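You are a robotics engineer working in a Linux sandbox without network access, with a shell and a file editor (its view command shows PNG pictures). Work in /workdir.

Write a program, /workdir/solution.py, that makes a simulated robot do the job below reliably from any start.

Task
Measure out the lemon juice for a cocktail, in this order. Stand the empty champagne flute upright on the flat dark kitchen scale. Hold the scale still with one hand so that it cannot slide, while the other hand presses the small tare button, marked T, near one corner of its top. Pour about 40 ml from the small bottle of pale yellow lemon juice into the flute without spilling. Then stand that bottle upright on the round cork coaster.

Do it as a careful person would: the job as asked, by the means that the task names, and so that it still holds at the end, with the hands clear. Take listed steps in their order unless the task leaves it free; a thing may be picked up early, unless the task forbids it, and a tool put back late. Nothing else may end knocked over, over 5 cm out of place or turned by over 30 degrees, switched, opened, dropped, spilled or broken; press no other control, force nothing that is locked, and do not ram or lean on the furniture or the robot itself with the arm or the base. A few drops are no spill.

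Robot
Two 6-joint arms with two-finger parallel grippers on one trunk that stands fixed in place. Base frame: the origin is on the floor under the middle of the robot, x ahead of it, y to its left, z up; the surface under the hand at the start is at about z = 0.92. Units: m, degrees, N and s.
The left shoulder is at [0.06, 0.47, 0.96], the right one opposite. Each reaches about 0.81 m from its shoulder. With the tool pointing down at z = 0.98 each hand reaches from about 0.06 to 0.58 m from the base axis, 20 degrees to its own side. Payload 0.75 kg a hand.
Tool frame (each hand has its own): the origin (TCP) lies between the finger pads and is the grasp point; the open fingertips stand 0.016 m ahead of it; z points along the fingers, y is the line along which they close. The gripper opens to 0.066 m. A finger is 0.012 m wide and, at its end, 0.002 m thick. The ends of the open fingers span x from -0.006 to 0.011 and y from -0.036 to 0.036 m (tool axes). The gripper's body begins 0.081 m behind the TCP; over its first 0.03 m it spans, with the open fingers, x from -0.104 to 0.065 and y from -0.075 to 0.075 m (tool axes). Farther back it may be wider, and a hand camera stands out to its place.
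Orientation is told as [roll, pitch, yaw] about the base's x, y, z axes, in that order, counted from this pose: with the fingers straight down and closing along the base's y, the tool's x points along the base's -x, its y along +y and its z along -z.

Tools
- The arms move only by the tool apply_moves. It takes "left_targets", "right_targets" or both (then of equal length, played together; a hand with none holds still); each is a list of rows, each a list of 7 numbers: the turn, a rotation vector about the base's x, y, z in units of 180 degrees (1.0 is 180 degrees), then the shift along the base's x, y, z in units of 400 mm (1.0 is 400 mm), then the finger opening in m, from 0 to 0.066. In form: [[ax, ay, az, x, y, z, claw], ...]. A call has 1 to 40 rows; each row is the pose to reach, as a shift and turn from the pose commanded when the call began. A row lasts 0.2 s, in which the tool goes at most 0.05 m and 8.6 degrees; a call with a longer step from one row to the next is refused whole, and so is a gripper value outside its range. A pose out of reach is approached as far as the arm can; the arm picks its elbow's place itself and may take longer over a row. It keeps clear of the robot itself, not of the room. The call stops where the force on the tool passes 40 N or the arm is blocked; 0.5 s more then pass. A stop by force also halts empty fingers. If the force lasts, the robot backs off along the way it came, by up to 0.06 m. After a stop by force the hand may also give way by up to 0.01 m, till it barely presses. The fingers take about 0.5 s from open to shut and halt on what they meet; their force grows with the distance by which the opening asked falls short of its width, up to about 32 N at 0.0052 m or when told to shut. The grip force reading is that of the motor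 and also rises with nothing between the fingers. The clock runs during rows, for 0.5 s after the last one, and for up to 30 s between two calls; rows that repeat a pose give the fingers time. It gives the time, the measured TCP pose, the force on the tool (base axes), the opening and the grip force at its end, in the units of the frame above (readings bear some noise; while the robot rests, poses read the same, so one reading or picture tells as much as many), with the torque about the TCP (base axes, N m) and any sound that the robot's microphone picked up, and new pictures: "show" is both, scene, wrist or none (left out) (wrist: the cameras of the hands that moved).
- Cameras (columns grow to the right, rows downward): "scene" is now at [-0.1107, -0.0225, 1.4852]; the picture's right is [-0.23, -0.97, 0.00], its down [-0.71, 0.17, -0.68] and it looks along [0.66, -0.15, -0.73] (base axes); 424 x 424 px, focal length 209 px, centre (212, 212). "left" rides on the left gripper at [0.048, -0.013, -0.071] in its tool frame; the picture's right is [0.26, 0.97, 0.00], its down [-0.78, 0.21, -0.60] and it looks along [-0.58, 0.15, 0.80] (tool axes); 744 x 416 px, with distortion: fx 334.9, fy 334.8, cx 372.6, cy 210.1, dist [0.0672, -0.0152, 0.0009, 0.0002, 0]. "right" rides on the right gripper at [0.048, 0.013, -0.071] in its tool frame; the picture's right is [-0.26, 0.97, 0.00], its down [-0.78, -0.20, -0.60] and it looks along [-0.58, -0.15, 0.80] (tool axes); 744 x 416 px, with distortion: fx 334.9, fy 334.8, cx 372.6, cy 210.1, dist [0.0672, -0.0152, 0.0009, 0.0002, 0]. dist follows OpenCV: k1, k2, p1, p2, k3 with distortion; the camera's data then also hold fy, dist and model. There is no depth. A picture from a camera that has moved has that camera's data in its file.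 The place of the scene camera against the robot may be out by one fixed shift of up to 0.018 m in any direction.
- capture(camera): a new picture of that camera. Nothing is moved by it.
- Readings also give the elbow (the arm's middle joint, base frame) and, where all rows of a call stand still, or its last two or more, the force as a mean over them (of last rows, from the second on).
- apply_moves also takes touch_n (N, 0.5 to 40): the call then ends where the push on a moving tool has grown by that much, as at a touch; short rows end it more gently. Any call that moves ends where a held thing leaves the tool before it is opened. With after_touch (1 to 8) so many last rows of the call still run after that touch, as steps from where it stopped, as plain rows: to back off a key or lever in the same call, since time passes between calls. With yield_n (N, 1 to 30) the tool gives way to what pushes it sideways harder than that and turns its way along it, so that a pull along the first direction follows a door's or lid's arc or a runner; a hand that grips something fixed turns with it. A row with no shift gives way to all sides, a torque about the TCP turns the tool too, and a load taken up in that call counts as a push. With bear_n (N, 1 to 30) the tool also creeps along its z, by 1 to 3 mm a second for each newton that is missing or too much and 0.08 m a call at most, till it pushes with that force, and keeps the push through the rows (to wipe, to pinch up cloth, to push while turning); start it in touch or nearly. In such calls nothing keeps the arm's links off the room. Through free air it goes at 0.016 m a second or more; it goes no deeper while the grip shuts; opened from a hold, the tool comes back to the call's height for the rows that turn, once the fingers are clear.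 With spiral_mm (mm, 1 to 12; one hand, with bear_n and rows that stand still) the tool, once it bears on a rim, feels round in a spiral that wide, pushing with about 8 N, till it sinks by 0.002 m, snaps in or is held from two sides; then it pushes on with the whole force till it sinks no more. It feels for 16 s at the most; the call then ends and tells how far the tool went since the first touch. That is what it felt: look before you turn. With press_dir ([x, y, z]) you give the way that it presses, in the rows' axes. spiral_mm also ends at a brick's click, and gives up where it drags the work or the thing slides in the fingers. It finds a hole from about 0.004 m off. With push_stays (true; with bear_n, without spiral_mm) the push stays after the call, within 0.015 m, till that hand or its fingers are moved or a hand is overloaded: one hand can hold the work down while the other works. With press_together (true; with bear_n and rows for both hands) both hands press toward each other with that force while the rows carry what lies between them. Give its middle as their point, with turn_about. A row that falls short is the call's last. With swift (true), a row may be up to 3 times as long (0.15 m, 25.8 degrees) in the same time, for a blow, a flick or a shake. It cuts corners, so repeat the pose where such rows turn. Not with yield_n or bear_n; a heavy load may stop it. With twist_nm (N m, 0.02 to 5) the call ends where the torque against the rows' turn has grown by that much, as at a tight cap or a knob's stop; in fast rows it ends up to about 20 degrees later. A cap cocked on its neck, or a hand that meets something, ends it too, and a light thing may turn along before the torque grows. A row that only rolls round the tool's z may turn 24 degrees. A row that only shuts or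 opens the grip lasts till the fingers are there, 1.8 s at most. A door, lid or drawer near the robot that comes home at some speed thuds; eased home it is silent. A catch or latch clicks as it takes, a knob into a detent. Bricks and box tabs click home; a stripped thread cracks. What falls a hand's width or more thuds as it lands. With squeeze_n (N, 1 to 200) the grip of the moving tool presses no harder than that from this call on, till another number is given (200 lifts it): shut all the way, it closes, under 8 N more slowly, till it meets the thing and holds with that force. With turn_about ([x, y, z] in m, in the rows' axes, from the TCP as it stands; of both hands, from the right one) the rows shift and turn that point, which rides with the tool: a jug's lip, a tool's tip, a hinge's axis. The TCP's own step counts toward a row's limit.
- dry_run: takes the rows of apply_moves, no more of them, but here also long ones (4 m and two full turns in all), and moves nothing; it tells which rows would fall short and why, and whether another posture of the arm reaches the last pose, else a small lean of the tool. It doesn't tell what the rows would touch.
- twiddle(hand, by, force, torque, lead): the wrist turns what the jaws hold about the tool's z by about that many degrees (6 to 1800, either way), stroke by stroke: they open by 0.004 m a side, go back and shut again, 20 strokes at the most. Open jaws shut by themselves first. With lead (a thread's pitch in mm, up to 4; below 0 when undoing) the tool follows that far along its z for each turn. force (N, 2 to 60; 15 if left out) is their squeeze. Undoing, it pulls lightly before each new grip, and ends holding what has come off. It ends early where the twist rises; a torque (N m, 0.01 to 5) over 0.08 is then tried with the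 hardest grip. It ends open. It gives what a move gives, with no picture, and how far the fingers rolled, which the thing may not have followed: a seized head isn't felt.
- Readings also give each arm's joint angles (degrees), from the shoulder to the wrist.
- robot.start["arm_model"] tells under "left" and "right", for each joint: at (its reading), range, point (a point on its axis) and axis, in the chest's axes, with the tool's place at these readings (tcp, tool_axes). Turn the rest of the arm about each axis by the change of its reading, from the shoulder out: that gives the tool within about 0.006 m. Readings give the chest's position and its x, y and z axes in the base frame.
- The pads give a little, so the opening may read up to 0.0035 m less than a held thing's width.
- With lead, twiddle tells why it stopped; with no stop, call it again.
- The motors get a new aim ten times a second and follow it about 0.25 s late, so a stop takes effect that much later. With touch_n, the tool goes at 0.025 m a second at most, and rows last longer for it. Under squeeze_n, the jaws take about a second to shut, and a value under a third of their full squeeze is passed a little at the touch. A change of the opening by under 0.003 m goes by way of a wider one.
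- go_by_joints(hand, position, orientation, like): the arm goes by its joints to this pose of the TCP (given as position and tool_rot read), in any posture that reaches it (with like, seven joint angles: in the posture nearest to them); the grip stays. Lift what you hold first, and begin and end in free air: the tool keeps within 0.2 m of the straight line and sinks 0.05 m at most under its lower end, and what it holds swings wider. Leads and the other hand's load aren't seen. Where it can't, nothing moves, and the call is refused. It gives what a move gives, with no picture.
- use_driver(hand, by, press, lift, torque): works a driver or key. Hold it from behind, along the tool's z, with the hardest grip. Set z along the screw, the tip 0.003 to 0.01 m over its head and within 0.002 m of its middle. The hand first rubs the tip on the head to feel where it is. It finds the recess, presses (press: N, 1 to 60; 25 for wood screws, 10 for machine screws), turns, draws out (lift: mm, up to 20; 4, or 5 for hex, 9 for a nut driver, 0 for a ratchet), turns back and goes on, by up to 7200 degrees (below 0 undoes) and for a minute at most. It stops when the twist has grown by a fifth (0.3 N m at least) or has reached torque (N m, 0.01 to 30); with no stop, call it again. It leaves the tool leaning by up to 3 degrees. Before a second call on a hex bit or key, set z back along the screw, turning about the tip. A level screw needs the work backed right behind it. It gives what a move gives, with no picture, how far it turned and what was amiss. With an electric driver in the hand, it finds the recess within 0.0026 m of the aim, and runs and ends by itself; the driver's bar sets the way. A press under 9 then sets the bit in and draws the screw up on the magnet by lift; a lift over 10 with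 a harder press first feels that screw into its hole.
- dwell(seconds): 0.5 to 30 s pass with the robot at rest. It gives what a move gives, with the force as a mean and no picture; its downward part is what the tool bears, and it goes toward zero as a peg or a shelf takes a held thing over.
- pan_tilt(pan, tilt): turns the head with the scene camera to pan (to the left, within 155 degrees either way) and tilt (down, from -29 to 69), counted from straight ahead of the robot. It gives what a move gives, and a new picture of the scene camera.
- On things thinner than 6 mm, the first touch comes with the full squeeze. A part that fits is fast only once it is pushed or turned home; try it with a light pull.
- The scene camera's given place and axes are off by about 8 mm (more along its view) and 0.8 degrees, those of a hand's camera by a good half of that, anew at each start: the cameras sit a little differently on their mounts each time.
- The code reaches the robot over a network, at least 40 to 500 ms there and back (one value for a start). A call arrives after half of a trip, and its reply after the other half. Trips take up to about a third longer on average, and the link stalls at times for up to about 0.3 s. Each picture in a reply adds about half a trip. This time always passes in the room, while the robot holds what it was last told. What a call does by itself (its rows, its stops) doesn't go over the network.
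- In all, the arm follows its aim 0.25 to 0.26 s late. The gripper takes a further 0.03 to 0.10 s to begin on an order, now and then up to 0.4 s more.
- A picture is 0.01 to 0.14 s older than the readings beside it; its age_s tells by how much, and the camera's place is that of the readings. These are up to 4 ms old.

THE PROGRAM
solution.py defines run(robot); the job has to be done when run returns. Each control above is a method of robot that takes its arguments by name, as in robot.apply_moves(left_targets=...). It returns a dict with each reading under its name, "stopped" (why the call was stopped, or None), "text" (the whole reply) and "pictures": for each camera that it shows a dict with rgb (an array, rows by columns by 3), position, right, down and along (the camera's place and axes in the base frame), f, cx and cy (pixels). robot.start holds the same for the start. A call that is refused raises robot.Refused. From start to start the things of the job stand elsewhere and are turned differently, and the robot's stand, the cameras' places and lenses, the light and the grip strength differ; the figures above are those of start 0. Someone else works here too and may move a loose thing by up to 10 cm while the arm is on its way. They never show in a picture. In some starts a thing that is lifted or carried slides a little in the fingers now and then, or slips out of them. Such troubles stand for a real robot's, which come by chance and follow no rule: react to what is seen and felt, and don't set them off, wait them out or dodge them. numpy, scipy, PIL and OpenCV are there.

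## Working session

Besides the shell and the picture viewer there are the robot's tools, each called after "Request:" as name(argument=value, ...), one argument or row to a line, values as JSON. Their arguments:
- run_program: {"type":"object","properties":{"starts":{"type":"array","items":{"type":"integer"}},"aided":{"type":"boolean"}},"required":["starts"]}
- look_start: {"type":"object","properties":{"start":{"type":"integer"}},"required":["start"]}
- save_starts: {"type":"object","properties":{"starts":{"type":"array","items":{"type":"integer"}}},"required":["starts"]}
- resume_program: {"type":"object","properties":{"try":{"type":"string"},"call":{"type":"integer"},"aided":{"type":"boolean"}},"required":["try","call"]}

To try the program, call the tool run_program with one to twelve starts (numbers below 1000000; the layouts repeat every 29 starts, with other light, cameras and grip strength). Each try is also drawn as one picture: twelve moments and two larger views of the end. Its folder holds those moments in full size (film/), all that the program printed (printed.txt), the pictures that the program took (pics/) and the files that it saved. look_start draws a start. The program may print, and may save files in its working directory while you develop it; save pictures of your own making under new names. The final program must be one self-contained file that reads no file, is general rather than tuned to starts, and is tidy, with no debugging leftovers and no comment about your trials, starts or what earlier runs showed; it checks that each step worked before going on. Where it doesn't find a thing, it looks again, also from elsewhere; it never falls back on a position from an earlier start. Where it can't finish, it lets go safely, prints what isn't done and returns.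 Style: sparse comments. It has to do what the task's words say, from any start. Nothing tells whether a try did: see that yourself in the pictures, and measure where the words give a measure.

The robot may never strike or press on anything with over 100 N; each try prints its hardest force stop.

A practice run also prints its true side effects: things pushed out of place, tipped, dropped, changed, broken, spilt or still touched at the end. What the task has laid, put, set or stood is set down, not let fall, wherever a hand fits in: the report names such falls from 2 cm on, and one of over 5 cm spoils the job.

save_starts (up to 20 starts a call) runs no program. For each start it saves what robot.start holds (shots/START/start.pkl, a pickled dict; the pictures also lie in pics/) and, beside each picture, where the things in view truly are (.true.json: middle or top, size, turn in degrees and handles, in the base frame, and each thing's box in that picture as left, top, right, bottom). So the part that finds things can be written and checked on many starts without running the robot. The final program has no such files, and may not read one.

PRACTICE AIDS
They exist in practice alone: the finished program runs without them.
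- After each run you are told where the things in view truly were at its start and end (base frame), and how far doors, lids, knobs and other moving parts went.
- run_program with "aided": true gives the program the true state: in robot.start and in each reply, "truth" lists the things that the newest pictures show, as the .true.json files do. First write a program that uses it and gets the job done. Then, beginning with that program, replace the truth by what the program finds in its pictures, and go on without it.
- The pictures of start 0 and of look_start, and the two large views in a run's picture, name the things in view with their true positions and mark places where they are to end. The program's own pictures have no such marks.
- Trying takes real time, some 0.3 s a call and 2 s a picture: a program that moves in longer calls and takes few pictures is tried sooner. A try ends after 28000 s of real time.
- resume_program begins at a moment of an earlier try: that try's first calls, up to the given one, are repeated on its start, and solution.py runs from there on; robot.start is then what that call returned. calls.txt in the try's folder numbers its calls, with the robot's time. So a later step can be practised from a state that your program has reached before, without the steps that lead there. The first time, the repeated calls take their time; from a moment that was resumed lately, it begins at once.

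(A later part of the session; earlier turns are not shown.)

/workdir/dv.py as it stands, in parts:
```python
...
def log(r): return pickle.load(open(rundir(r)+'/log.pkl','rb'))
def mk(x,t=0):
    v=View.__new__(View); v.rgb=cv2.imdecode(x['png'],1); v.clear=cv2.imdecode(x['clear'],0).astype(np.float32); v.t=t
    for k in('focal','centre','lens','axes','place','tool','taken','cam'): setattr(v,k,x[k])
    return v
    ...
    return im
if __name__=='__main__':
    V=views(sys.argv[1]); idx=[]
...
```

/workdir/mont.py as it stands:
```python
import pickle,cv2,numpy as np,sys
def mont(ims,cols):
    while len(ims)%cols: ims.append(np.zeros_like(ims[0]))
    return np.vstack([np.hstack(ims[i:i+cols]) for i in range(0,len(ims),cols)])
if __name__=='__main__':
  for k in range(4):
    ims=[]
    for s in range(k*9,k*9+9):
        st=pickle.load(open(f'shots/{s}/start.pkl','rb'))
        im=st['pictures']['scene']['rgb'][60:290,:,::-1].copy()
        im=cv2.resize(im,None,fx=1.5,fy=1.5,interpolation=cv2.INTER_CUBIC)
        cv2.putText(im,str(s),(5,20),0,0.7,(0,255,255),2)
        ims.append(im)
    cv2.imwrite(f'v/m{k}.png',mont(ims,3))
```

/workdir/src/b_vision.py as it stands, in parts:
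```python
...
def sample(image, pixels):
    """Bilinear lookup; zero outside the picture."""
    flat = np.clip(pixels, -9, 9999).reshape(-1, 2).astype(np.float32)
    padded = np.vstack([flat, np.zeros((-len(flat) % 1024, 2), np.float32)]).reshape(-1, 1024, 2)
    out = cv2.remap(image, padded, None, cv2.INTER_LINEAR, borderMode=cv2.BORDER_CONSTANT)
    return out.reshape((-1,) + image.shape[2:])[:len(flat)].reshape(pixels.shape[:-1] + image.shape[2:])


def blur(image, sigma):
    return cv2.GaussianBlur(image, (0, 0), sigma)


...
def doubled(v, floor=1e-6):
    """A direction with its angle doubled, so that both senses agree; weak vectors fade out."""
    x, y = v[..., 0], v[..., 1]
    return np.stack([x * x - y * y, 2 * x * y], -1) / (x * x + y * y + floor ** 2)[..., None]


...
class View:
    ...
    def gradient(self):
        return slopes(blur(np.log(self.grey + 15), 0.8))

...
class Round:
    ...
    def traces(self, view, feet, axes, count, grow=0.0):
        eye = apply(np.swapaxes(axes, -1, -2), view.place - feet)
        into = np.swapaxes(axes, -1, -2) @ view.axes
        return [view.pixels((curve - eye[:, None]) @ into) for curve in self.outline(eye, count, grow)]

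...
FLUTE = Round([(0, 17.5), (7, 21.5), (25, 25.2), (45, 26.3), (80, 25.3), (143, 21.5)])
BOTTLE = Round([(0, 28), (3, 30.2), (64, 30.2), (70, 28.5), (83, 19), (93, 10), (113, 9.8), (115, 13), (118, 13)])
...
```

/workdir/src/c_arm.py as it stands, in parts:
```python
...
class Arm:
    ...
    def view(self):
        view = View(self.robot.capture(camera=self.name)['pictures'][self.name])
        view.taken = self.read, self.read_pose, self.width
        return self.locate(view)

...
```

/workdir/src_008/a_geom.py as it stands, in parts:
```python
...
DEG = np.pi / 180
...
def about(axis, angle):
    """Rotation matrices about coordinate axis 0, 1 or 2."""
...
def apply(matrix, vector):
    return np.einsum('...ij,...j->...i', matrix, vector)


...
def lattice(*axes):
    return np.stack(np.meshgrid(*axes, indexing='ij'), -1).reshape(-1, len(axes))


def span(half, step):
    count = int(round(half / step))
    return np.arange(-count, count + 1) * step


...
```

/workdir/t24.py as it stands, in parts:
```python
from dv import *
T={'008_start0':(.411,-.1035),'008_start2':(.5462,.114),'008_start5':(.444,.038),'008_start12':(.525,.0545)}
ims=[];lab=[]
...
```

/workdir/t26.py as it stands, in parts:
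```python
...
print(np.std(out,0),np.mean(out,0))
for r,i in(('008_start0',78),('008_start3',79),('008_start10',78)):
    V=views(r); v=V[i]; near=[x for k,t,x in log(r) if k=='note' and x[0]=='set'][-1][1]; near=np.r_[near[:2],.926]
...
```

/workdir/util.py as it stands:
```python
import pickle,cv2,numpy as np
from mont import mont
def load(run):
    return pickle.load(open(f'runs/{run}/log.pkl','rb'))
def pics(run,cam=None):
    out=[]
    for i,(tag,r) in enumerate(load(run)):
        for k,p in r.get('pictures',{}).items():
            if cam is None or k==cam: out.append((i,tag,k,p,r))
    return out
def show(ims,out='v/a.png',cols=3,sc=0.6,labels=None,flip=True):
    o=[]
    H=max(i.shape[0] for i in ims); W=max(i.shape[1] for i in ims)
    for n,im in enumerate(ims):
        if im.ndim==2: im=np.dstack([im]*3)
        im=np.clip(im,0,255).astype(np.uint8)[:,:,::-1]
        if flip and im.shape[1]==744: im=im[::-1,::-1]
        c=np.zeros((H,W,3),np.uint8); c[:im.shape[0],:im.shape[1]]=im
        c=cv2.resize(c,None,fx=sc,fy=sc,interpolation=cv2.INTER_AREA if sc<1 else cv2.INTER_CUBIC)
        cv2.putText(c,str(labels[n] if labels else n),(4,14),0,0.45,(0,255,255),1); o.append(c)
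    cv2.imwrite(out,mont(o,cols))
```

Request:
run_program(
  starts=[6,9,11,13,14,15,17,19,22,24,26,31],
)

```text
start 6: the simulator could not run this start; take another

start 9: the program ran to its end; ended at 388 s after 180 calls; force stops 0; side effects: none; picture: runs/009_start9/film.png
truly, at the start (base frame, m): champagne flute middle [0.586, 0.327, 0.991], turned 142.0 degrees; kitchen scale pan top [0.472, 0.113, 0.938], turned -88.0 degrees; kitchen scale middle [0.454, 0.112, 0.929], turned -88.0 degrees; lemon juice bottle middle [0.482, -0.152, 0.979], turned 118.0 degrees; coaster middle [0.651, -0.017, 0.923], turned -40.0 degrees; bar spoon middle [0.595, -0.51, 0.924], turned -88.0 degrees; gin stopper middle [0.615, 0.595, 0.932], turned -90.0 degrees
truly, at the end (base frame, m): champagne flute middle [0.474, 0.111, 1.009], turned 107.0 degrees; kitchen scale pan top [0.472, 0.113, 0.938], turned -87.0 degrees; kitchen scale middle [0.454, 0.112, 0.929], turned -87.0 degrees; kitchen scale tare button middle [0.371, 0.053, 0.939], slid to -0.0 (shut 0.0, open 0.002); lemon juice bottle middle [0.65, -0.018, 0.985], turned 122.0 degrees; coaster middle [0.651, -0.017, 0.923], turned -40.0 degrees; bar spoon middle [0.595, -0.51, 0.924], turned -88.0 degrees; gin stopper middle [0.615, 0.595, 0.932], turned -90.0 degrees
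truly, parts that move: kitchen scale tare button slides from 0 (shut) to 2 (open) mm: -0 at the start, -0 to 2 on the way, -0 at the end; dial turns from 0 (shut) to 355 (open) degrees: 0 at the start, 0 to 0 on the way, 0 at the end
Done: the scale shows 44 g of juice.
real s 1541 robot s 388 views 73

start 11: the program ran to its end; ended at 372 s after 188 calls; force stops 0; side effects: none; picture: runs/009_start11/film.png
truly, at the start (base frame, m): champagne flute middle [0.648, 0.137, 0.991], turned 51.0 degrees; kitchen scale pan top [0.515, -0.058, 0.938], turned -104.0 degrees; kitchen scale middle [0.498, -0.054, 0.929], turned -104.0 degrees; lemon juice bottle middle [0.469, -0.358, 0.979], turned -159.0 degrees; coaster middle [0.693, -0.105, 0.923], turned -174.0 degrees; dial middle [0.685, 0.55, 0.968], turned to 0.0 degrees (shut 0.0, open 355.0); gin stopper middle [0.665, 0.395, 0.932], turned -90.0 degrees
truly, at the end (base frame, m): champagne flute middle [0.512, -0.052, 1.009], turned 30.0 degrees; kitchen scale pan top [0.515, -0.058, 0.938], turned -104.0 degrees; kitchen scale middle [0.498, -0.054, 0.929], turned -104.0 degrees; kitchen scale tare button middle [0.401, -0.086, 0.939], slid to -0.0 (shut 0.0, open 0.002); lemon juice bottle middle [0.696, -0.104, 0.985], turned -124.0 degrees; coaster middle [0.693, -0.106, 0.923], turned -174.0 degrees; dial middle [0.685, 0.55, 0.968], turned to 0.0 degrees (shut 0.0, open 355.0); gin stopper middle [0.665, 0.395, 0.932], turned -90.0 degrees
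truly, parts that move: dial turns from 0 (shut) to 355 (open) degrees: 0 at the start, 0 to 0 on the way, 0 at the end; kitchen scale tare button slides from 0 (shut) to 2 (open) mm: -0 at the start, -0 to 2 on the way, -0 at the end
Done: the scale shows 45 g of juice.
real s 1526 robot s 372 views 75

start 13: the program did not end by itself; ended at 227 s after 125 calls; force stops 0; side effects: flute tipped; picture: runs/009_start13/film.png
truly, at the start (base frame, m): champagne flute middle [0.533, 0.181, 0.991], turned -54.0 degrees; kitchen scale pan top [0.461, -0.089, 0.938], turned -81.0 degrees; kitchen scale middle [0.443, -0.092, 0.929], turned -81.0 degrees; lemon juice bottle middle [0.457, -0.365, 0.979], turned -118.0 degrees; coaster middle [0.653, -0.265, 0.923], turned -176.0 degrees; dial middle [0.585, 0.55, 0.968], turned to 0.0 degrees (shut 0.0, open 355.0); gin stopper middle [0.565, 0.395, 0.932], turned -90.0 degrees; kitchen timer middle [0.585, 0.55, 0.937], turned -90.0 degrees; bar spoon middle [0.545, -0.71, 0.924], turned -88.0 degrees
truly, at the end (base frame, m): champagne flute middle [0.466, -0.057, 0.964], turned -151.0 degrees; kitchen scale pan top [0.461, -0.089, 0.938], turned -81.0 degrees; kitchen scale middle [0.443, -0.092, 0.929], turned -81.0 degrees; lemon juice bottle middle [0.457, -0.365, 0.979], turned -118.0 degrees; coaster middle [0.653, -0.265, 0.923], turned -176.0 degrees; gin stopper middle [0.565, 0.395, 0.932], turned -90.0 degrees; dial middle [0.585, 0.55, 0.968], turned to 0.0 degrees (shut 0.0, open 355.0); kitchen timer middle [0.585, 0.55, 0.937], turned -90.0 degrees; gallery tray middle [0.752, 0.362, 0.963], turned -90.0 degrees; bar spoon middle [0.545, -0.71, 0.924], turned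 -88.0 degrees; ice cup middle [0.8, 0.412, 0.964], turned -90.0 degrees
truly, parts that move: dial turns from 0 (shut) to 355 (open) degrees: 0 at the start, 0 to 0 on the way, 0 at the end; kitchen scale tare button slides from 0 (shut) to 2 (open) mm: -0 at the start, -0 to -0 on the way, -0 at the end; right ring handle turns from 0 (shut) to 150 (open) degrees: 0.1 at the start, 0.1 to 0.1 on the way, 0.1 at the end; wire loop of the cork cage turns from 0 (shut) to 1080 (open) degrees: 0 at the start, 0 to 0 on the way, 0 at the end
Setback: the left arm finds no free way.

start 14: the simulator could not run this start; take another

start 15: the simulator could not run this start; take another

start 17: the program ran to its end; ended at 508 s after 206 calls; force stops 0; side effects: none; picture: runs/009_start17/film.png
truly, at the start (base frame, m): champagne flute middle [0.624, 0.388, 0.991], turned -164.0 degrees; kitchen scale pan top [0.514, 0.15, 0.938], turned -90.0 degrees; kitchen scale middle [0.496, 0.15, 0.929], turned -90.0 degrees; lemon juice bottle middle [0.449, -0.127, 0.979], turned 29.0 degrees; coaster middle [0.643, -0.035, 0.923], turned 157.0 degrees; bar spoon middle [0.645, -0.51, 0.924], turned -88.0 degrees; gin stopper middle [0.665, 0.595, 0.932], turned -90.0 degrees
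truly, at the end (base frame, m): champagne flute middle [0.505, 0.136, 1.009], turned 167.0 degrees; kitchen scale pan top [0.514, 0.15, 0.938], turned -90.0 degrees; kitchen scale middle [0.496, 0.15, 0.929], turned -90.0 degrees; lemon juice bottle middle [0.644, -0.035, 0.985], turned 14.0 degrees; coaster middle [0.643, -0.035, 0.923], turned 157.0 degrees; bar spoon middle [0.645, -0.51, 0.924], turned -88.0 degrees
truly, parts that move: kitchen scale tare button slides from 0 (shut) to 2 (open) mm: -0 at the start, -0 to 2 on the way, -0 at the end
Setback: the display could not be read.
Done: the scale shows 45 g of juice.
real s 1651 robot s 507 views 84

start 19: the program did not end by itself; ended at 247 s after 114 calls; force stops 0; side effects: lemon bottle is still touched; picture: runs/009_start19/film.png
truly, at the start (base frame, m): champagne flute middle [0.63, 0.142, 0.991], turned 154.0 degrees; kitchen scale pan top [0.394, -0.05, 0.938], turned -49.0 degrees; kitchen scale middle [0.38, -0.062, 0.929], turned -49.0 degrees; lemon juice bottle middle [0.507, -0.383, 0.979], turned -166.0 degrees; coaster middle [0.657, -0.368, 0.923], turned 13.0 degrees; dial middle [0.585, 0.55, 0.968], turned to 0.0 degrees (shut 0.0, open 355.0); gin stopper middle [0.565, 0.395, 0.932], turned -90.0 degrees; kitchen timer middle [0.585, 0.55, 0.937], turned -90.0 degrees; bar spoon middle [0.545, -0.71, 0.924], turned -88.0 degrees
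truly, at the end (base frame, m): champagne flute middle [0.393, -0.053, 1.009], turned 119.0 degrees; kitchen scale pan top [0.394, -0.05, 0.938], turned -49.0 degrees; kitchen scale middle [0.38, -0.062, 0.929], turned -49.0 degrees; lemon juice bottle middle [0.508, -0.383, 0.979], turned -166.0 degrees; coaster middle [0.657, -0.368, 0.923], turned 13.0 degrees; ice tongs middle [0.712, -0.53, 0.935], turned -2.0 degrees; dial middle [0.585, 0.55, 0.968], turned to 0.0 degrees (shut 0.0, open 355.0); gin stopper middle [0.565, 0.395, 0.932], turned -90.0 degrees; bar spoon middle [0.545, -0.71, 0.924], turned -88.0 degrees; kitchen timer middle [0.585, 0.55, 0.937], turned -90.0 degrees; jigger middle [0.855, -0.227, 0.958], turned -90.0 degrees; lemon twist middle [0.747, -0.034, 0.941], turned -48.0 degrees; cocktail shaker middle [0.875, -0.145, 1.008], turned -90.0 degrees
truly, parts that move: dial turns from 0 (shut) to 355 (open) degrees: 0 at the start, 0 to 0 on the way, 0 at the end; kitchen scale tare button slides from 0 (shut) to 2 (open) mm: -0 at the start, -0 to 2 on the way, -0 at the end

start 22: the program ran to its end; ended at 1559 s after 544 calls; force stops 0; side effects: none; picture: runs/009_start22/film.png
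truly, at the start (base frame, m): champagne flute middle [0.562, 0.151, 0.991], turned -158.0 degrees; kitchen scale pan top [0.499, -0.032, 0.938], turned -97.0 degrees; kitchen scale middle [0.481, -0.03, 0.929], turned -97.0 degrees; lemon juice bottle middle [0.414, -0.191, 0.979], turned 171.0 degrees; coaster middle [0.55, -0.361, 0.923], turned -160.0 degrees; dial middle [0.585, 0.55, 0.968], turned to 0.0 degrees (shut 0.0, open 355.0); gin stopper middle [0.565, 0.395, 0.932], turned -90.0 degrees; kitchen timer middle [0.585, 0.55, 0.937], turned -90.0 degrees; bar spoon middle [0.545, -0.71, 0.924], turned -88.0 degrees
truly, at the end (base frame, m): champagne flute middle [0.499, -0.033, 1.009], turned -174.0 degrees; kitchen scale pan top [0.499, -0.032, 0.938], turned -97.0 degrees; kitchen scale middle [0.481, -0.03, 0.929], turned -97.0 degrees; lemon juice bottle middle [0.554, -0.363, 0.985], turned 159.0 degrees; coaster middle [0.55, -0.361, 0.923], turned -160.0 degrees; dial middle [0.585, 0.55, 0.968], turned to 0.0 degrees (shut 0.0, open 355.0); gin stopper middle [0.565, 0.395, 0.932], turned -90.0 degrees; kitchen timer middle [0.585, 0.55, 0.937], turned -90.0 degrees; bar spoon middle [0.545, -0.71, 0.924], turned -88.0 degrees
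truly, parts that move: dial turns from 0 (shut) to 355 (open) degrees: 0 at the start, 0 to 0 on the way, 0 at the end; kitchen scale tare button slides from 0 (shut) to 2 (open) mm: -0 at the start, -0 to 2 on the way, -0 at the end
Setback: the bottle was not found.
Setback: the bottle was not found.
Setback: the bottle was not found.
Setback: the bottle was not found.
Setback: the bottle was not found.
Setback: the bottle was not found.
Setback: the bottle was not found.
Setback: the bottle was not found.
Not done: find the flute, the bottle and the coaster; stand the bottle on the coaster.
real s 3275 robot s 1559 views 264

start 24: the simulator could not run this start; take another

start 26: the program ran to its end; ended at 1612 s after 558 calls; force stops 0; side effects: none; picture: runs/009_start26/film.png
truly, at the start (base frame, m): champagne flute middle [0.597, 0.242, 0.991], turned 170.0 degrees; kitchen scale pan top [0.425, 0.023, 0.938], turned -62.0 degrees; kitchen scale middle [0.409, 0.014, 0.929], turned -62.0 degrees; lemon juice bottle middle [0.348, -0.271, 0.979], turned -34.0 degrees; coaster middle [0.691, -0.286, 0.923], turned 24.0 degrees; gin stopper middle [0.565, 0.495, 0.932], turned -90.0 degrees; bar spoon middle [0.545, -0.61, 0.924], turned -88.0 degrees; dial middle [0.585, 0.65, 0.968], turned to 0.0 degrees (shut 0.0, open 355.0); kitchen timer middle [0.585, 0.65, 0.937], turned -90.0 degrees
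truly, at the end (base frame, m): champagne flute middle [0.423, 0.026, 1.009], turned 143.0 degrees; kitchen scale pan top [0.425, 0.023, 0.938], turned -62.0 degrees; kitchen scale middle [0.409, 0.014, 0.929], turned -62.0 degrees; lemon juice bottle middle [0.693, -0.287, 0.985], turned -21.0 degrees; coaster middle [0.691, -0.287, 0.923], turned 24.0 degrees; gin stopper middle [0.565, 0.495, 0.932], turned -90.0 degrees; bar spoon middle [0.545, -0.61, 0.924], turned -88.0 degrees; dial middle [0.585, 0.65, 0.968], turned to 0.0 degrees (shut 0.0, open 355.0); kitchen timer middle [0.585, 0.65, 0.937], turned -90.0 degrees
truly, parts that move: dial turns from 0 (shut) to 355 (open) degrees: 0 at the start, 0 to 0 on the way, 0 at the end; kitchen scale tare button slides from 0 (shut) to 2 (open) mm: -0 at the start, -0 to 2 on the way, -0 at the end
Setback: the bottle was not found.
Setback: the bottle was not found.
Setback: the bottle was not found.
Setback: the bottle was not found.
Setback: the bottle was not found.
Setback: the bottle was not found.
Setback: the bottle was not found.
Setback: the bottle was not found.
Not done: find the flute, the bottle and the coaster; stand the bottle on the coaster.
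real s 3300 robot s 1612 views 271

start 31: the simulator could not run this start; take another
```

```bash
cd /workdir; free -m; ls runs/009_start13 runs/009_start19; cut -c1-170 runs/009_start13/notes.txt | tail -n 22; tail -n 5 runs/009_start13/printed.txt; tail -n 4 runs/009_start13/calls.txt | cut -c1-300; tail -n 4 runs/009_start19/notes.txt;  for s in 9 11 17 22 26; do echo == $s; grep "weigh" runs/009_start$s/notes.txt | awk '{printf "%s:%s@%s ", $1,$4,$5}'; echo; done
```

```text
               total        used        free      shared  buff/cache   available
Mem:            3987         356        3491          13         362        3631
Swap:              0           0           0
runs/009_start13:
calls.txt
film
film.png
notes.txt
pics
printed.txt
solution.py

runs/009_start19:
calls.txt
film
film.png
notes.txt
pics
printed.txt
solution.py
 126.4 v27 carry 0. 0.02 0.
 131.6 v28 scale [0.4473 -0.0933 0.9395] [-0.0021 -0.0023 0.0015] -81.2 0.7927
 131.6 v28 grams 0
 131.6 v28 carry 0. 0.02 0.
 144.2 v30 scale [0.4475 -0.0935 0.9394] [0.0002 -0.0002 0.0014] -81.3 0.7253
 152.4 v30 set [0.4672 -0.0862 0.8954] 0.938 0.0457
 163.9 v32 scale [0.4494 -0.092 0.9379] [0.0019 0.0015 -0.0001] -80.6 0.7165
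 163.9 v32 grams 115
 163.9 v32 track flute [0.4577 -0.0822 0.938] [-0.0095 0.004 0.] -0.0481 rival 0.1208 0.0716
 163.9 v32 STEP find the flute, the bottle and the coaster
 166.6 v33 track flute [0.4632 -0.0787 0.938] [-0.004 0.0075 0.] 0.0087 rival 0.1316 0.1244
 175.2 v36 seek flute [0.438 -0.32 0.92] [0.2194]
 177.3 v37 seek flute [0.438 -0.3155 0.92] [0.19 0.2539]
 181.0 v38 seek flute [0.4465 -0.0145 0.938] [0.1002]
 190.8 v41 seek flute [0.6705 0.436 0.92] [0.1718]
 193.6 v42 seek flute [0.6725 0.4365 0.92] [0.1598 0.2166]
 197.2 v43 seek flute [0.6725 0.2625 0.92] [0.1609]
 206.4 v46 seek flute [0.3065 -0.09 0.92] [0.022]
 212.3 v47 seek flute [0.56 0.5295 0.92] [0.2073]
 215.4 v48 seek flute [0.578 0.543 0.92] [0.1335 0.0631]
 220.2 v50 TROUBLE the left arm finds no free way
 224.3 v53 STEP find the flute, the bottle and the coaster
Setback: the left arm finds no free way.
122 222.2 s pan_tilt
123 224.3 s apply_moves
124 226.8 s apply_moves
125 226.8 s capture
 231.6 v39 track bottle [0.509 -0.38 0.92] [0.0005 -0.0035 0.] 0.4275 rival 0.4275 0.
 235.3 v40 track bottle [0.507 -0.3795 0.92] [-0.0015 -0.0005 0.] 0.4225 rival 0.4225 0.
 246.9 v40 grip 0.02 [-0.003 0.0011 0.106]
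 246.9 v41 pour -20.0 1.
== 9
272.1:0@70.3 273.4:0@71.6 274.9:0@72.9 276.4:0@74.8 277.8:0@75.9 279.6:0@77.6 280.9:5@79.4 284.5:11@79.5 287.9:14@80.6 291.5:19@81.9 296.4:25@82.7 300.0:30@84.1 303.6:34@84.1 307.4:36@84.1 310.6:38@85.3 315.3:43@85.6 323.2:44@71.6 331.3:44@0.9727 
== 11
259.2:0@70.1 260.4:0@71.4 261.6:0@73.2 262.8:0@74.7 264.8:0@76.3 266.0:0@77.4 267.0:4@79.2 268.4:9@79.4 269.6:13@79.4 272.9:16@79.5 277.4:20@80.9 280.5:24@81.8 283.6:29@82.7 286.9:33@83.2 290.2:35@83.1 294.9:36@83.6 298.0:38@84.4 300.9:41@85.4 308.4:45@71.6 316.0:45@0.7851 
== 17
279.1:0@69.6 280.6:0@71.8 284.4:0@73.2 288.0:0@74.2 291.7:0@76.1 296.8:4@77.9 300.2:8@79.0 303.8:14@80.0 307.3:21@81.7 311.0:26@81.9 316.4:30@83.4 320.0:35@83.3 323.8:36@83.2 327.5:38@84.3 331.4:42@85.3 341.3:45@71.3 349.8:None@0.912 349.8:None@0.912 
== 22
271.0:0@69.8 272.5:0@71.4 275.9:0@73.0 279.2:0@74.2 282.7:0@76.3 287.7:0@77.5 291.4:6@78.9 295.0:13@80.3 298.4:21@82.2 302.1:27@82.3 307.4:30@83.2 310.8:33@83.4 314.0:35@84.2 317.2:38@84.7 320.5:44@86.0 330.5:48@71.9 338.5:48@1.0909 
== 26
280.3:0@70.3 283.7:0@71.9 287.2:0@73.7 290.6:0@74.9 294.1:0@76.3 299.3:3@78.3 302.9:7@79.0 306.3:12@80.2 310.0:20@81.8 314.6:24@81.9 319.7:27@83.3 323.2:33@83.9 326.9:35@83.7 330.8:36@84.2 334.4:39@85.5 339.3:44@86.1 347.4:47@73.1 355.6:47@1.3113 
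```

View /workdir/runs/009_start13/film.png

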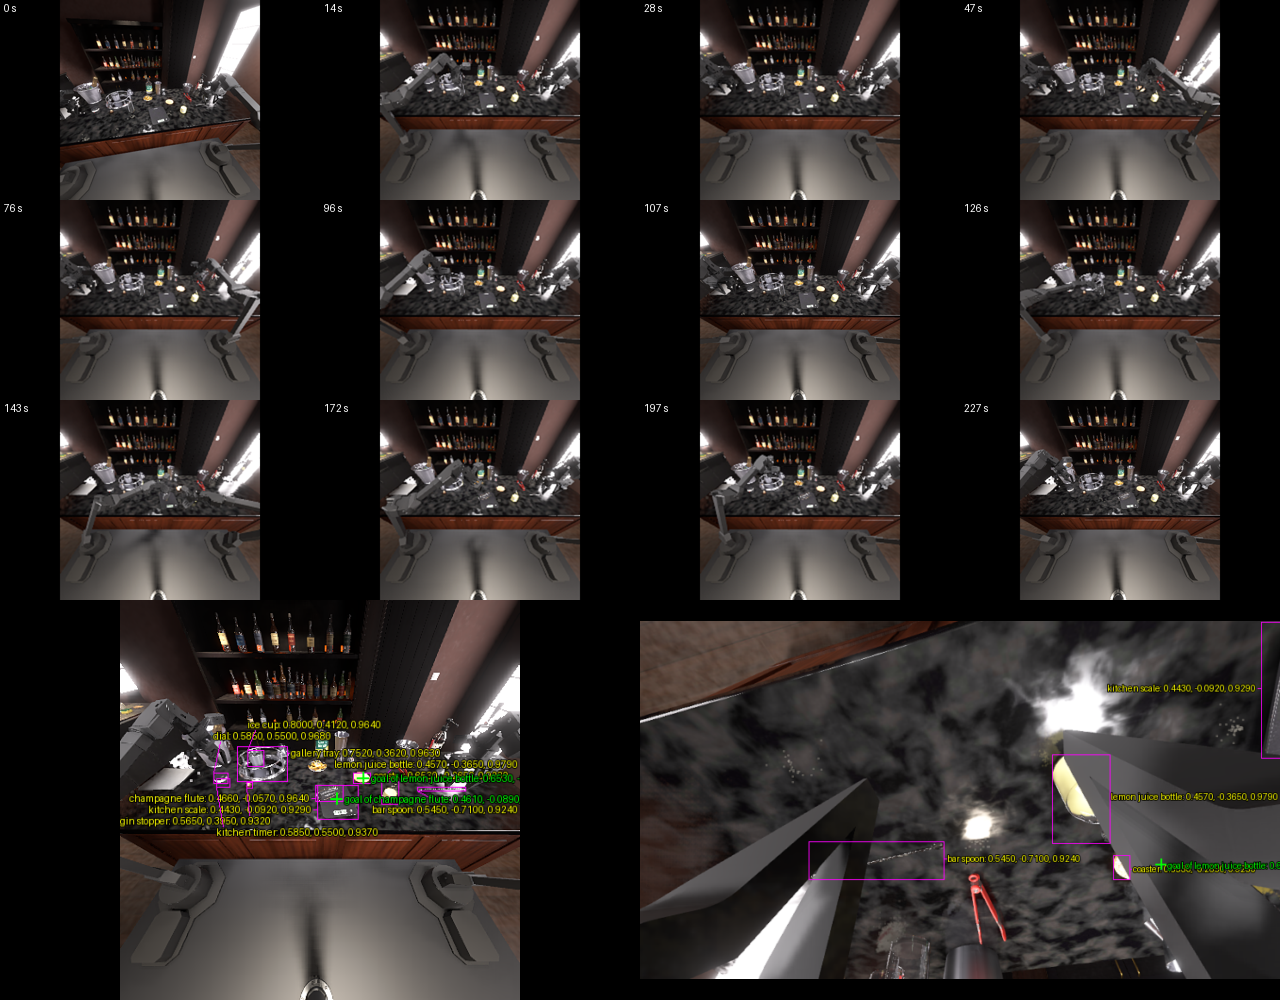

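```bash
cd /workdir && grep -n "grip\|track flute" runs/009_start13/notes.txt | cut -c1-150; ls runs/009_start13/pics | grep png | sed -n 22,36p | tr '\n' ' '; cat > t28.py <<'E'
import sys,glob,cv2
from util import show
fs=sorted(glob.glob(f'runs/{sys.argv[1]}/pics/*.png')); a,b=map(int,sys.argv[2:4])
show([cv2.imread(f)[:,:,::-1] for f in fs[a:b]],cols=3,sc=.62,labels=[f.split('/')[-1] for f in fs[a:b]])
E
python3 t28.py 009_start13 25 34; cat > t29.py <<'E'
from dv import *
r=sys.argv[1]; t0,t1=map(float,sys.argv[2:4])
for k,t,x in log(r):
    if k=='call' and t0<=t<=t1: print(f'{t:.2f}',x[0],x[1],x[2].get('text','')[:0],end=' | ')
E
python3 t29.py 009_start9 277 292; sed -n 75,92p runs/009_start13/calls.txt | tr '\n' ';'
```

```text
13: 110.2 v24 track flute [0.539 0.182 0.92] [-0.0005 0.0005 0.] 0.4842 rival 0.4842 0.
15: 113.0 v25 track flute [0.5365 0.1835 0.92] [-0.003 0.002 0.] 0.485 rival 0.485 0.
16: 116.1 v26 track flute [0.5365 0.1825 0.92] [-0.002 0.0005 0.] 0.511 rival 0.511 0.
17: 126.4 v26 grip 0.0491 [-0.0013 -0.0006 0.0982]
26: 163.9 v32 track flute [0.4577 -0.0822 0.938] [-0.0095 0.004 0.] -0.0481 rival 0.1208 0.0716
28: 166.6 v33 track flute [0.4632 -0.0787 0.938] [-0.004 0.0075 0.] 0.0087 rival 0.1316 0.1244
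049_right.png 053_left.png 056_left.png 058_left.png 061_left.png 063_scene.png 065_left.png 068_left.png 070_left.png 079_left.png 081_right.png 090_left.png 091_right.png 096_left.png 103_left.png 277.80 apply_moves {}  | 277.80 capture {'camera': 'left'}  | 277.80 capture {'camera': 'right'}  | 279.60 apply_moves {}  | 279.60 capture {'camera': 'left'}  | 280.90 apply_moves {}  | 280.90 capture {'camera': 'left'}  | 284.50 dwell {'seconds': 0.5}  | 284.50 capture {'camera': 'left'}  | 287.90 apply_moves {}  | 287.90 capture {'camera': 'left'}  | 291.50 apply_moves {}  | 291.50 capture {'camera': 'left'}  | 291.50 capture {'camera': 'right'}  | 75 149.6 s apply_moves;76 152.4 s apply_moves;77 152.5 s capture;78 153.9 s apply_moves;79 155.5 s apply_moves;80 158.3 s apply_moves;81 161.5 s apply_moves;82 163.9 s apply_moves;83 164.0 s capture;84 166.6 s apply_moves;85 166.7 s capture;86 169.4 s apply_moves;87 169.4 s capture;88 172.3 s apply_moves;89 172.3 s capture;90 175.2 s apply_moves;91 175.3 s capture;92 177.3 s apply_moves;
```

View /workdir/v/a.png

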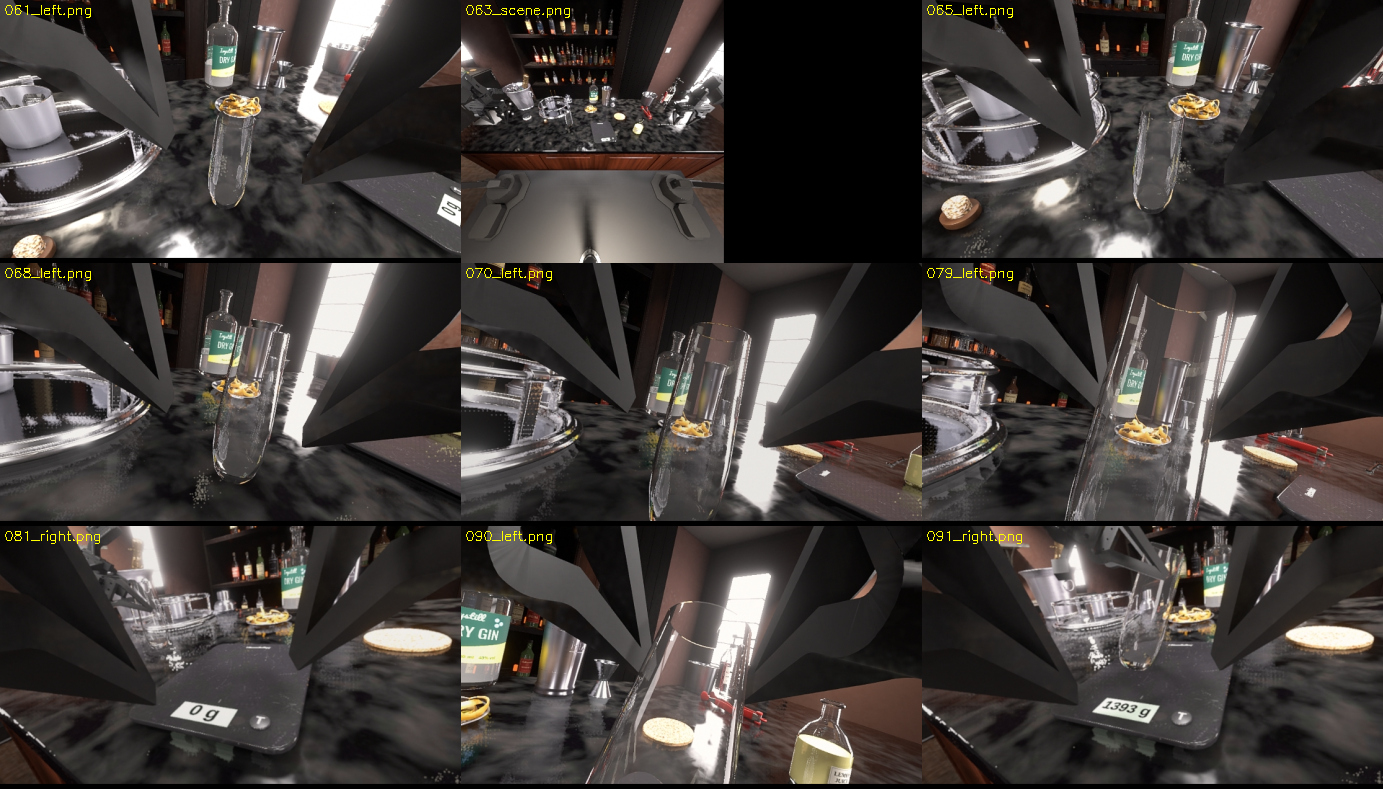

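```bash
cd /workdir && for s in 22 26; do grep -A14 " set " runs/009_start$s/notes.txt | tail -n 15 | cut -c1-130; done; grep -h "coaster \|head" runs/009_start{9,11,17,22,26}/notes.txt | grep -v "seek\|track" | cut -c1-110; python3 - <<'E'
import cv2,sys
sys.path.insert(0,'/workdir')
from dv import *
P='runs/009_start13/pics/'
ims=[cv2.imread(P+f)[:,:,::-1] for f in('079_left.png','090_left.png','091_right.png','096_left.png')]
for r,i in(('009_start22',75),('009_start26',76)):
    L=[x for k,t,x in log(r) if k=='view']; ims.append(mk(L[i]).rgb)
show(ims,cols=2,sc=1)
E
```

```text
 363.4 v67 set [0.5499 -0.364 0.9247] 0.926 0.0196
 373.2 v68 STEP find the flute, the bottle and the coaster
 379.6 v69 track coaster [0.549 -0.362 0.92] [0. 0.0005 0.] 0.5907 rival 0.5907 0.
 384.3 v70 track bottle [0.5539 -0.3655 0.926] [0.004 -0.0015 0.] 0.1807 rival 0.2116 0.0342
 400.3 v73 seek bottle [0.534 -0.386 0.926] [0.2467]
 406.6 v74 seek bottle [0.5535 -0.365 0.926] [0.2408 0.2114]
 412.9 v75 seek bottle [0.534 -0.386 0.926] [0.2505]
 419.1 v76 seek bottle [0.553 -0.3655 0.926] [0.2386 0.1917]
 434.6 v79 seek bottle [0.5215 -0.355 0.926] [0.1852]
 440.7 v80 seek bottle [0.5215 -0.3705 0.926] [0.0944 0.2186]
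 447.0 v81 seek bottle [0.536 -0.3865 0.926] [0.2461]
 453.4 v82 seek bottle [0.553 -0.3655 0.926] [0.2332 0.1895]
 470.2 v85 seek bottle [0.6925 0.0565 0.92] [0.1116]
 476.6 v86 seek bottle [0.5215 0.0895 0.92] [0.0361]
 496.8 v89 seek bottle [0.695 0.0515 0.92] [0.1718]
 381.2 v68 set [0.6979 -0.2795 0.9271] 0.926 0.0198
 392.2 v69 STEP find the flute, the bottle and the coaster
 399.5 v70 track coaster [0.696 -0.2795 0.92] [0.0005 -0.0005 0.] 0.5191 rival 0.5191 0.
 404.4 v71 track bottle [0.6999 -0.28 0.926] [0.002 -0.0005 0.] 0.1957 rival 0.1926 0.0338
 420.3 v74 seek bottle [0.679 -0.301 0.926] [0.199]
 426.0 v75 seek bottle [0.678 -0.301 0.926] [0.1977 0.0903]
 432.3 v76 seek bottle [0.6785 -0.3005 0.926] [0.2108]
 437.7 v77 seek bottle [0.6995 -0.28 0.926] [0.1988 0.209]
 454.1 v80 seek bottle [0.665 -0.278 0.926] [0.2013]
 460.4 v81 seek bottle [0.665 -0.278 0.926] [0.2013 0.0884]
 466.8 v82 seek bottle [0.6665 -0.276 0.926] [0.2223]
 473.1 v83 seek bottle [0.6655 -0.2775 0.926] [0.2186 0.0857]
 490.9 v86 seek bottle [0.5005 0.122 0.92] [0.1066]
 498.1 v87 seek bottle [0.7575 0.102 0.92] [0.1316]
 519.6 v90 seek bottle [0.7415 0.142 0.92] [0.0983]
 117.6 v23 head [0.0255 0.0205 0.] 0.6599
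 339.0 v67 coaster 0. 0. [0. 0.092 0.] 0.1359
 354.9 v68 coaster 0.3207 0.4059 [0.002 0.004 0.] 0.6913
 387.9 v72 head [0.01 -0.0015 0.] 0.5966
 111.4 v23 head [0.004 0.001 0.] 0.7215
 324.0 v69 coaster 0.3231 0.6331 [0.008 -0.0025 0.] 0.7162
 338.0 v70 coaster 0.323 0.5006 [0.008 -0.0025 0.] 0.8106
 371.7 v74 head [0.008 -0.0025 0.] 0.7523
 121.2 v23 head [0.01 0.019 0.] 0.651
 407.9 v72 head [0. 0. 0.] 0.6533
 455.6 v78 coaster 0.6419 1. [-0.002 -0.001 0.] 0.661
 471.3 v79 coaster 0.2395 0.3814 [-0.012 0.0035 0.] 0.7205
 507.3 v83 head [-0.012 0.0025 0.] 0.6655
 120.1 v23 head [0.01 0.0005 0.] 0.7766
 347.1 v66 coaster 0. 0. [0.0165 -0.012 0.] 0.0342
 359.5 v67 coaster 0.4513 0.5 [0. 0.004 0.] 0.8336
 124.1 v23 head [-0.01 -0.0105 0.] 0.7617
 363.7 v67 coaster 0.3532 0.4931 [0.0045 -0.0035 0.] 0.7533
 377.4 v68 coaster 0.3971 0.4999 [-0.01 0.0035 0.] 0.7221
```

View /workdir/v/a.png

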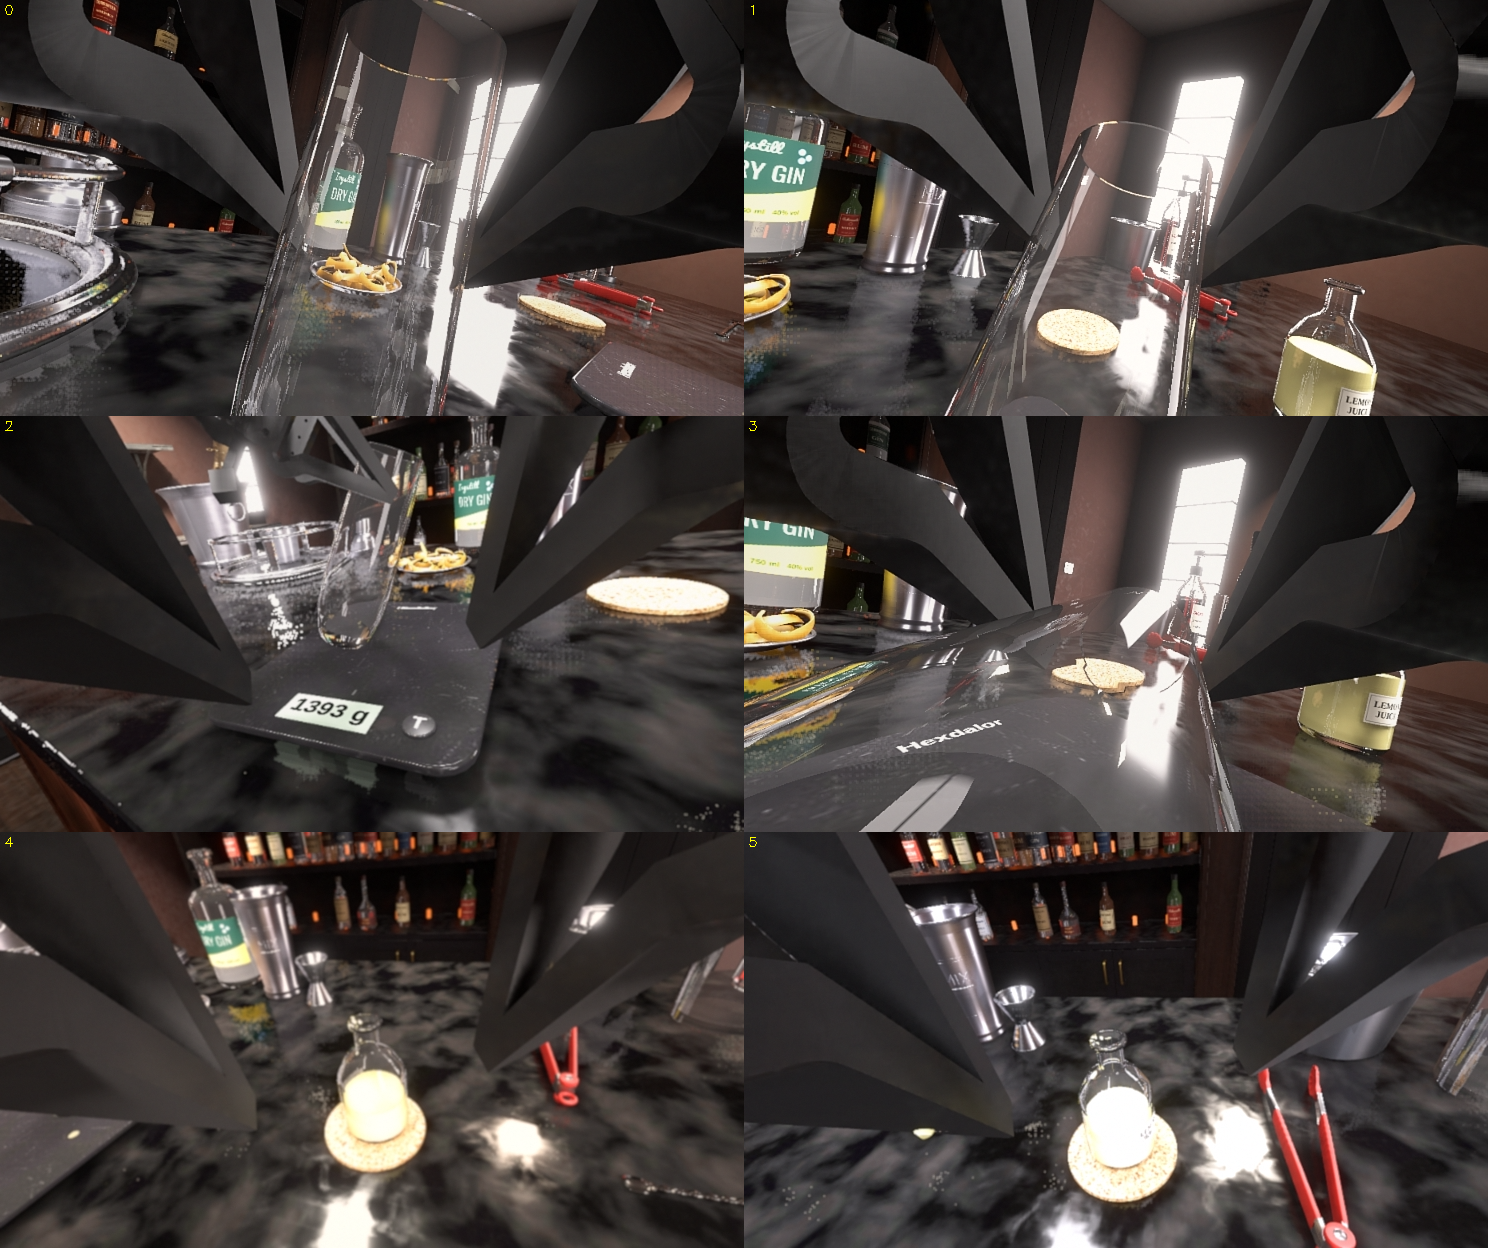

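```bash
cd /workdir && cat > t30.py <<'E'
from dv import *
def held_views(r):
    "views taken by an arm while it grips something: (view, body, foot, axes in tool frame, index)"
    out=[];cur={};n=-1;pend=None
    for k,t,x in log(r):
        if k=='note' and x[0]=='grip': pend=x
        if k=='view':
            n+=1
            if x['cam']=='scene': continue
            w=x['taken'][2]
            if pend is not None:
                p,R=x['tool']; cur[x['cam']]=(FLUTE if pend[1]>.035 else BOTTLE, R.T@(-pend[2])*[1,0,1], R.T); pend=None
            if w>.06 or w<.01: cur.pop(x['cam'],None)
            if x['cam'] in cur: out.append((mk(x,t),*cur[x['cam']],n))
    return out
def score(body,view,feet,axes,sigma,count,grow):
    lines=np.dstack([blur(view.lines,sigma)*view.clear[...,None],view.clear]); sums=[];seen=[]
    for trace in body.traces(view,feet,axes,count,grow):
        found=sample(lines,trace); sums.append(-(found[...,:2]*doubled(np.gradient(trace,axis=1))).sum((1,2))); seen.append(found[...,2].sum(1))
    sides=.5*(sums[0]+sums[1])+np.minimum(sums[0],sums[1])
    return (sides+RW*sum(sums[2:]))/(3*count), (seen[0]+seen[1]+RW*sum(seen[2:]))/(3*count)
RW=float(os.environ.get('RW',1))
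def posed(foot,axes,xs):
    up=axes[:,2]; ahead=np.cross([0,1,0],up); tw=about(1,xs[:,1])
    return apply(tw,foot-xs[:,:1]*up+xs[:,2:]*ahead), tw@axes
def fit(v,body,foot,axes,sig=(5,2.5),grow=-.0008):
    p,R=v.tool; x=np.zeros(3)
    for grid,sigma,count in((lattice(np.arange(-.008,.045,.002),span(30*DEG,3*DEG),span(.01,.002)),sig[0],24),(lattice(span(.002,.0005),span(3*DEG,.75*DEG),span(.002,.0005)),sig[1],48)):
        xs=x+grid; f,a=posed(foot,axes,xs); s,n=score(body,v,p+f@R.T,R@a,sigma,count,grow); b=(s/(n+.3)).argmax(); x=xs[b]
    return x,s[b]/max(n[b],.2),f[b],a[b]
def v13():
    P='runs/009_start13/pics/'; out=[]
    line=[l for l in open('runs/009_start13/notes.txt') if 'survey' in l][0]; print(line[-200:])
    return out
if __name__=='__main__':
    D=[]
    for r in('008_start0','008_start2','008_start3','008_start5','008_start10','008_start12','009_start9','009_start11','009_start17'):
        D+=[(r,*x) for x in held_views(r)]
    pickle.dump([(r,{k:getattr(v,k) for k in('rgb','clear','focal','centre','lens','axes','place','tool','taken','cam')},b is FLUTE,f,a,n) for r,v,b,f,a,n in D],open('held.pkl','wb'))
    last=None
    for r,v,b,f,a,n in D:
        if r!=last: print('\n',r,end=' '); last=r
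        t=time.time(); x,s,_,_=fit(v,b,f,a); print(f"{'F' if b is FLUTE else 'B'}{n}({x[0]*1e3:.0f},{x[1]/DEG:.0f},{x[2]*1e3:.0f}|{s*100:.0f})",end=' ')
    print(time.time()-t); v13()
E
timeout 550 python3 t30.py
```

```text
 008_start0 F26(-1,2,2|52) F28(-0,1,2|47) F30(-0,2,2|49) B42(0,2,2|37) B44(-2,-4,5|36) B45(-2,0,5|39) B52(0,-3,-2|38) B58(0,0,1|35) B64(0,0,0|36) B70(-0,0,2|34) B77(-2,-4,2|34) 
 008_start2 F26(-8,3,4|61) F28(-8,4,1|55) F30(-6,4,-0|53) B42(2,0,0|42) B44(2,2,-1|35) B45(-1,2,4|33) B52(-1,2,5|35) B58(-1,2,4|40) B64(0,3,2|38) B70(1,2,1|38) B94(0,4,3|35) 
 008_start3 F26(-8,8,6|47) F28(-2,3,2|45) F30(-2,2,4|44) B42(-4,-8,10|34) B44(-4,2,6|40) B45(-5,2,8|34) B52(-5,2,8|33) B58(-8,-3,11|34) B64(-6,-3,7|36) B70(-6,-3,7|34) B78(-5,-2,5|37) 
 008_start5 F26(-6,7,2|44) F28(-2,4,-3|47) F30(-2,4,-2|45) B42(-4,0,-1|40) B44(-2,2,0|33) B45(-2,0,-2|31) B52(-6,0,5|30) B58(-3,0,0|36) B64(-5,-1,2|32) B70(-2,0,-0|38) B76(-2,1,-0|32) 
 008_start10 F26(-10,7,2|52) F28(-4,0,-4|51) F30(-5,2,-2|50) B42(-1,0,-2|40) B44(-5,-3,6|33) B45(-1,-2,-2|32) B52(-2,0,0|32) B58(-1,-1,-0|34) B64(-2,-1,-0|33) B70(-1,-2,-1|32) B77(-0,-16,-6|34) 
 008_start12 F26(-5,3,7|40) F28(-8,-15,9|38) F30(-3,4,4|40) B42(1,2,2|36) B44(0,2,3|35) B45(1,2,2|34) B52(2,0,0|35) B58(0,1,2|36) B64(0,0,2|37) B72(0,1,3|39) 
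 009_start9 F27(-10,7,10|46) F29(-4,2,5|40) F31(-5,4,6|40) B41(2,4,0|33) B43(2,4,0|38) B45(2,2,-2|33) B51(3,2,-2|34) B57(0,-2,2|34) B63(0,-1,2|37) B69(6,-6,-8|34) 
 009_start11 F27(-2,5,-2|52) F29(0,3,-5|40) F31(0,4,-5|41) B41(2,1,-3|39) B43(0,-4,-0|41) B45(-1,-4,0|33) B51(-2,-5,0|36) B57(-0,-5,0|34) B63(-1,-6,0|37) B71(-0,0,0|38) 
 009_start17 F27(-9,7,5|46) F29(-6,3,4|53) F31(-6,4,4|54) B41(2,-4,0|39) B43(1,-4,0|44) B45(0,-1,-0|37) B51(-1,0,2|40) B57(-2,-1,4|39) B63(-1,0,2|42) B68(-2,-9,6|42) B70(-1,-2,0|29) B77(-3,-1,4|31) B80(-4,-2,6|33) 0.2758450508117676
 0.8463 0.9326 0.7193 0.6908 0.8731) (([0.5033 0.2941 -0.5614 -0.8844 -0.4119 -2.1] [-8.5 -2.1 -8.7 2.4 0.0977 -1.256]) ([0.3933 -0.2037 0.1787 -0.3454 -2.3 -1.7] [0.5054 2.5 1.131 2.0 -1.1608 3.3]))
```

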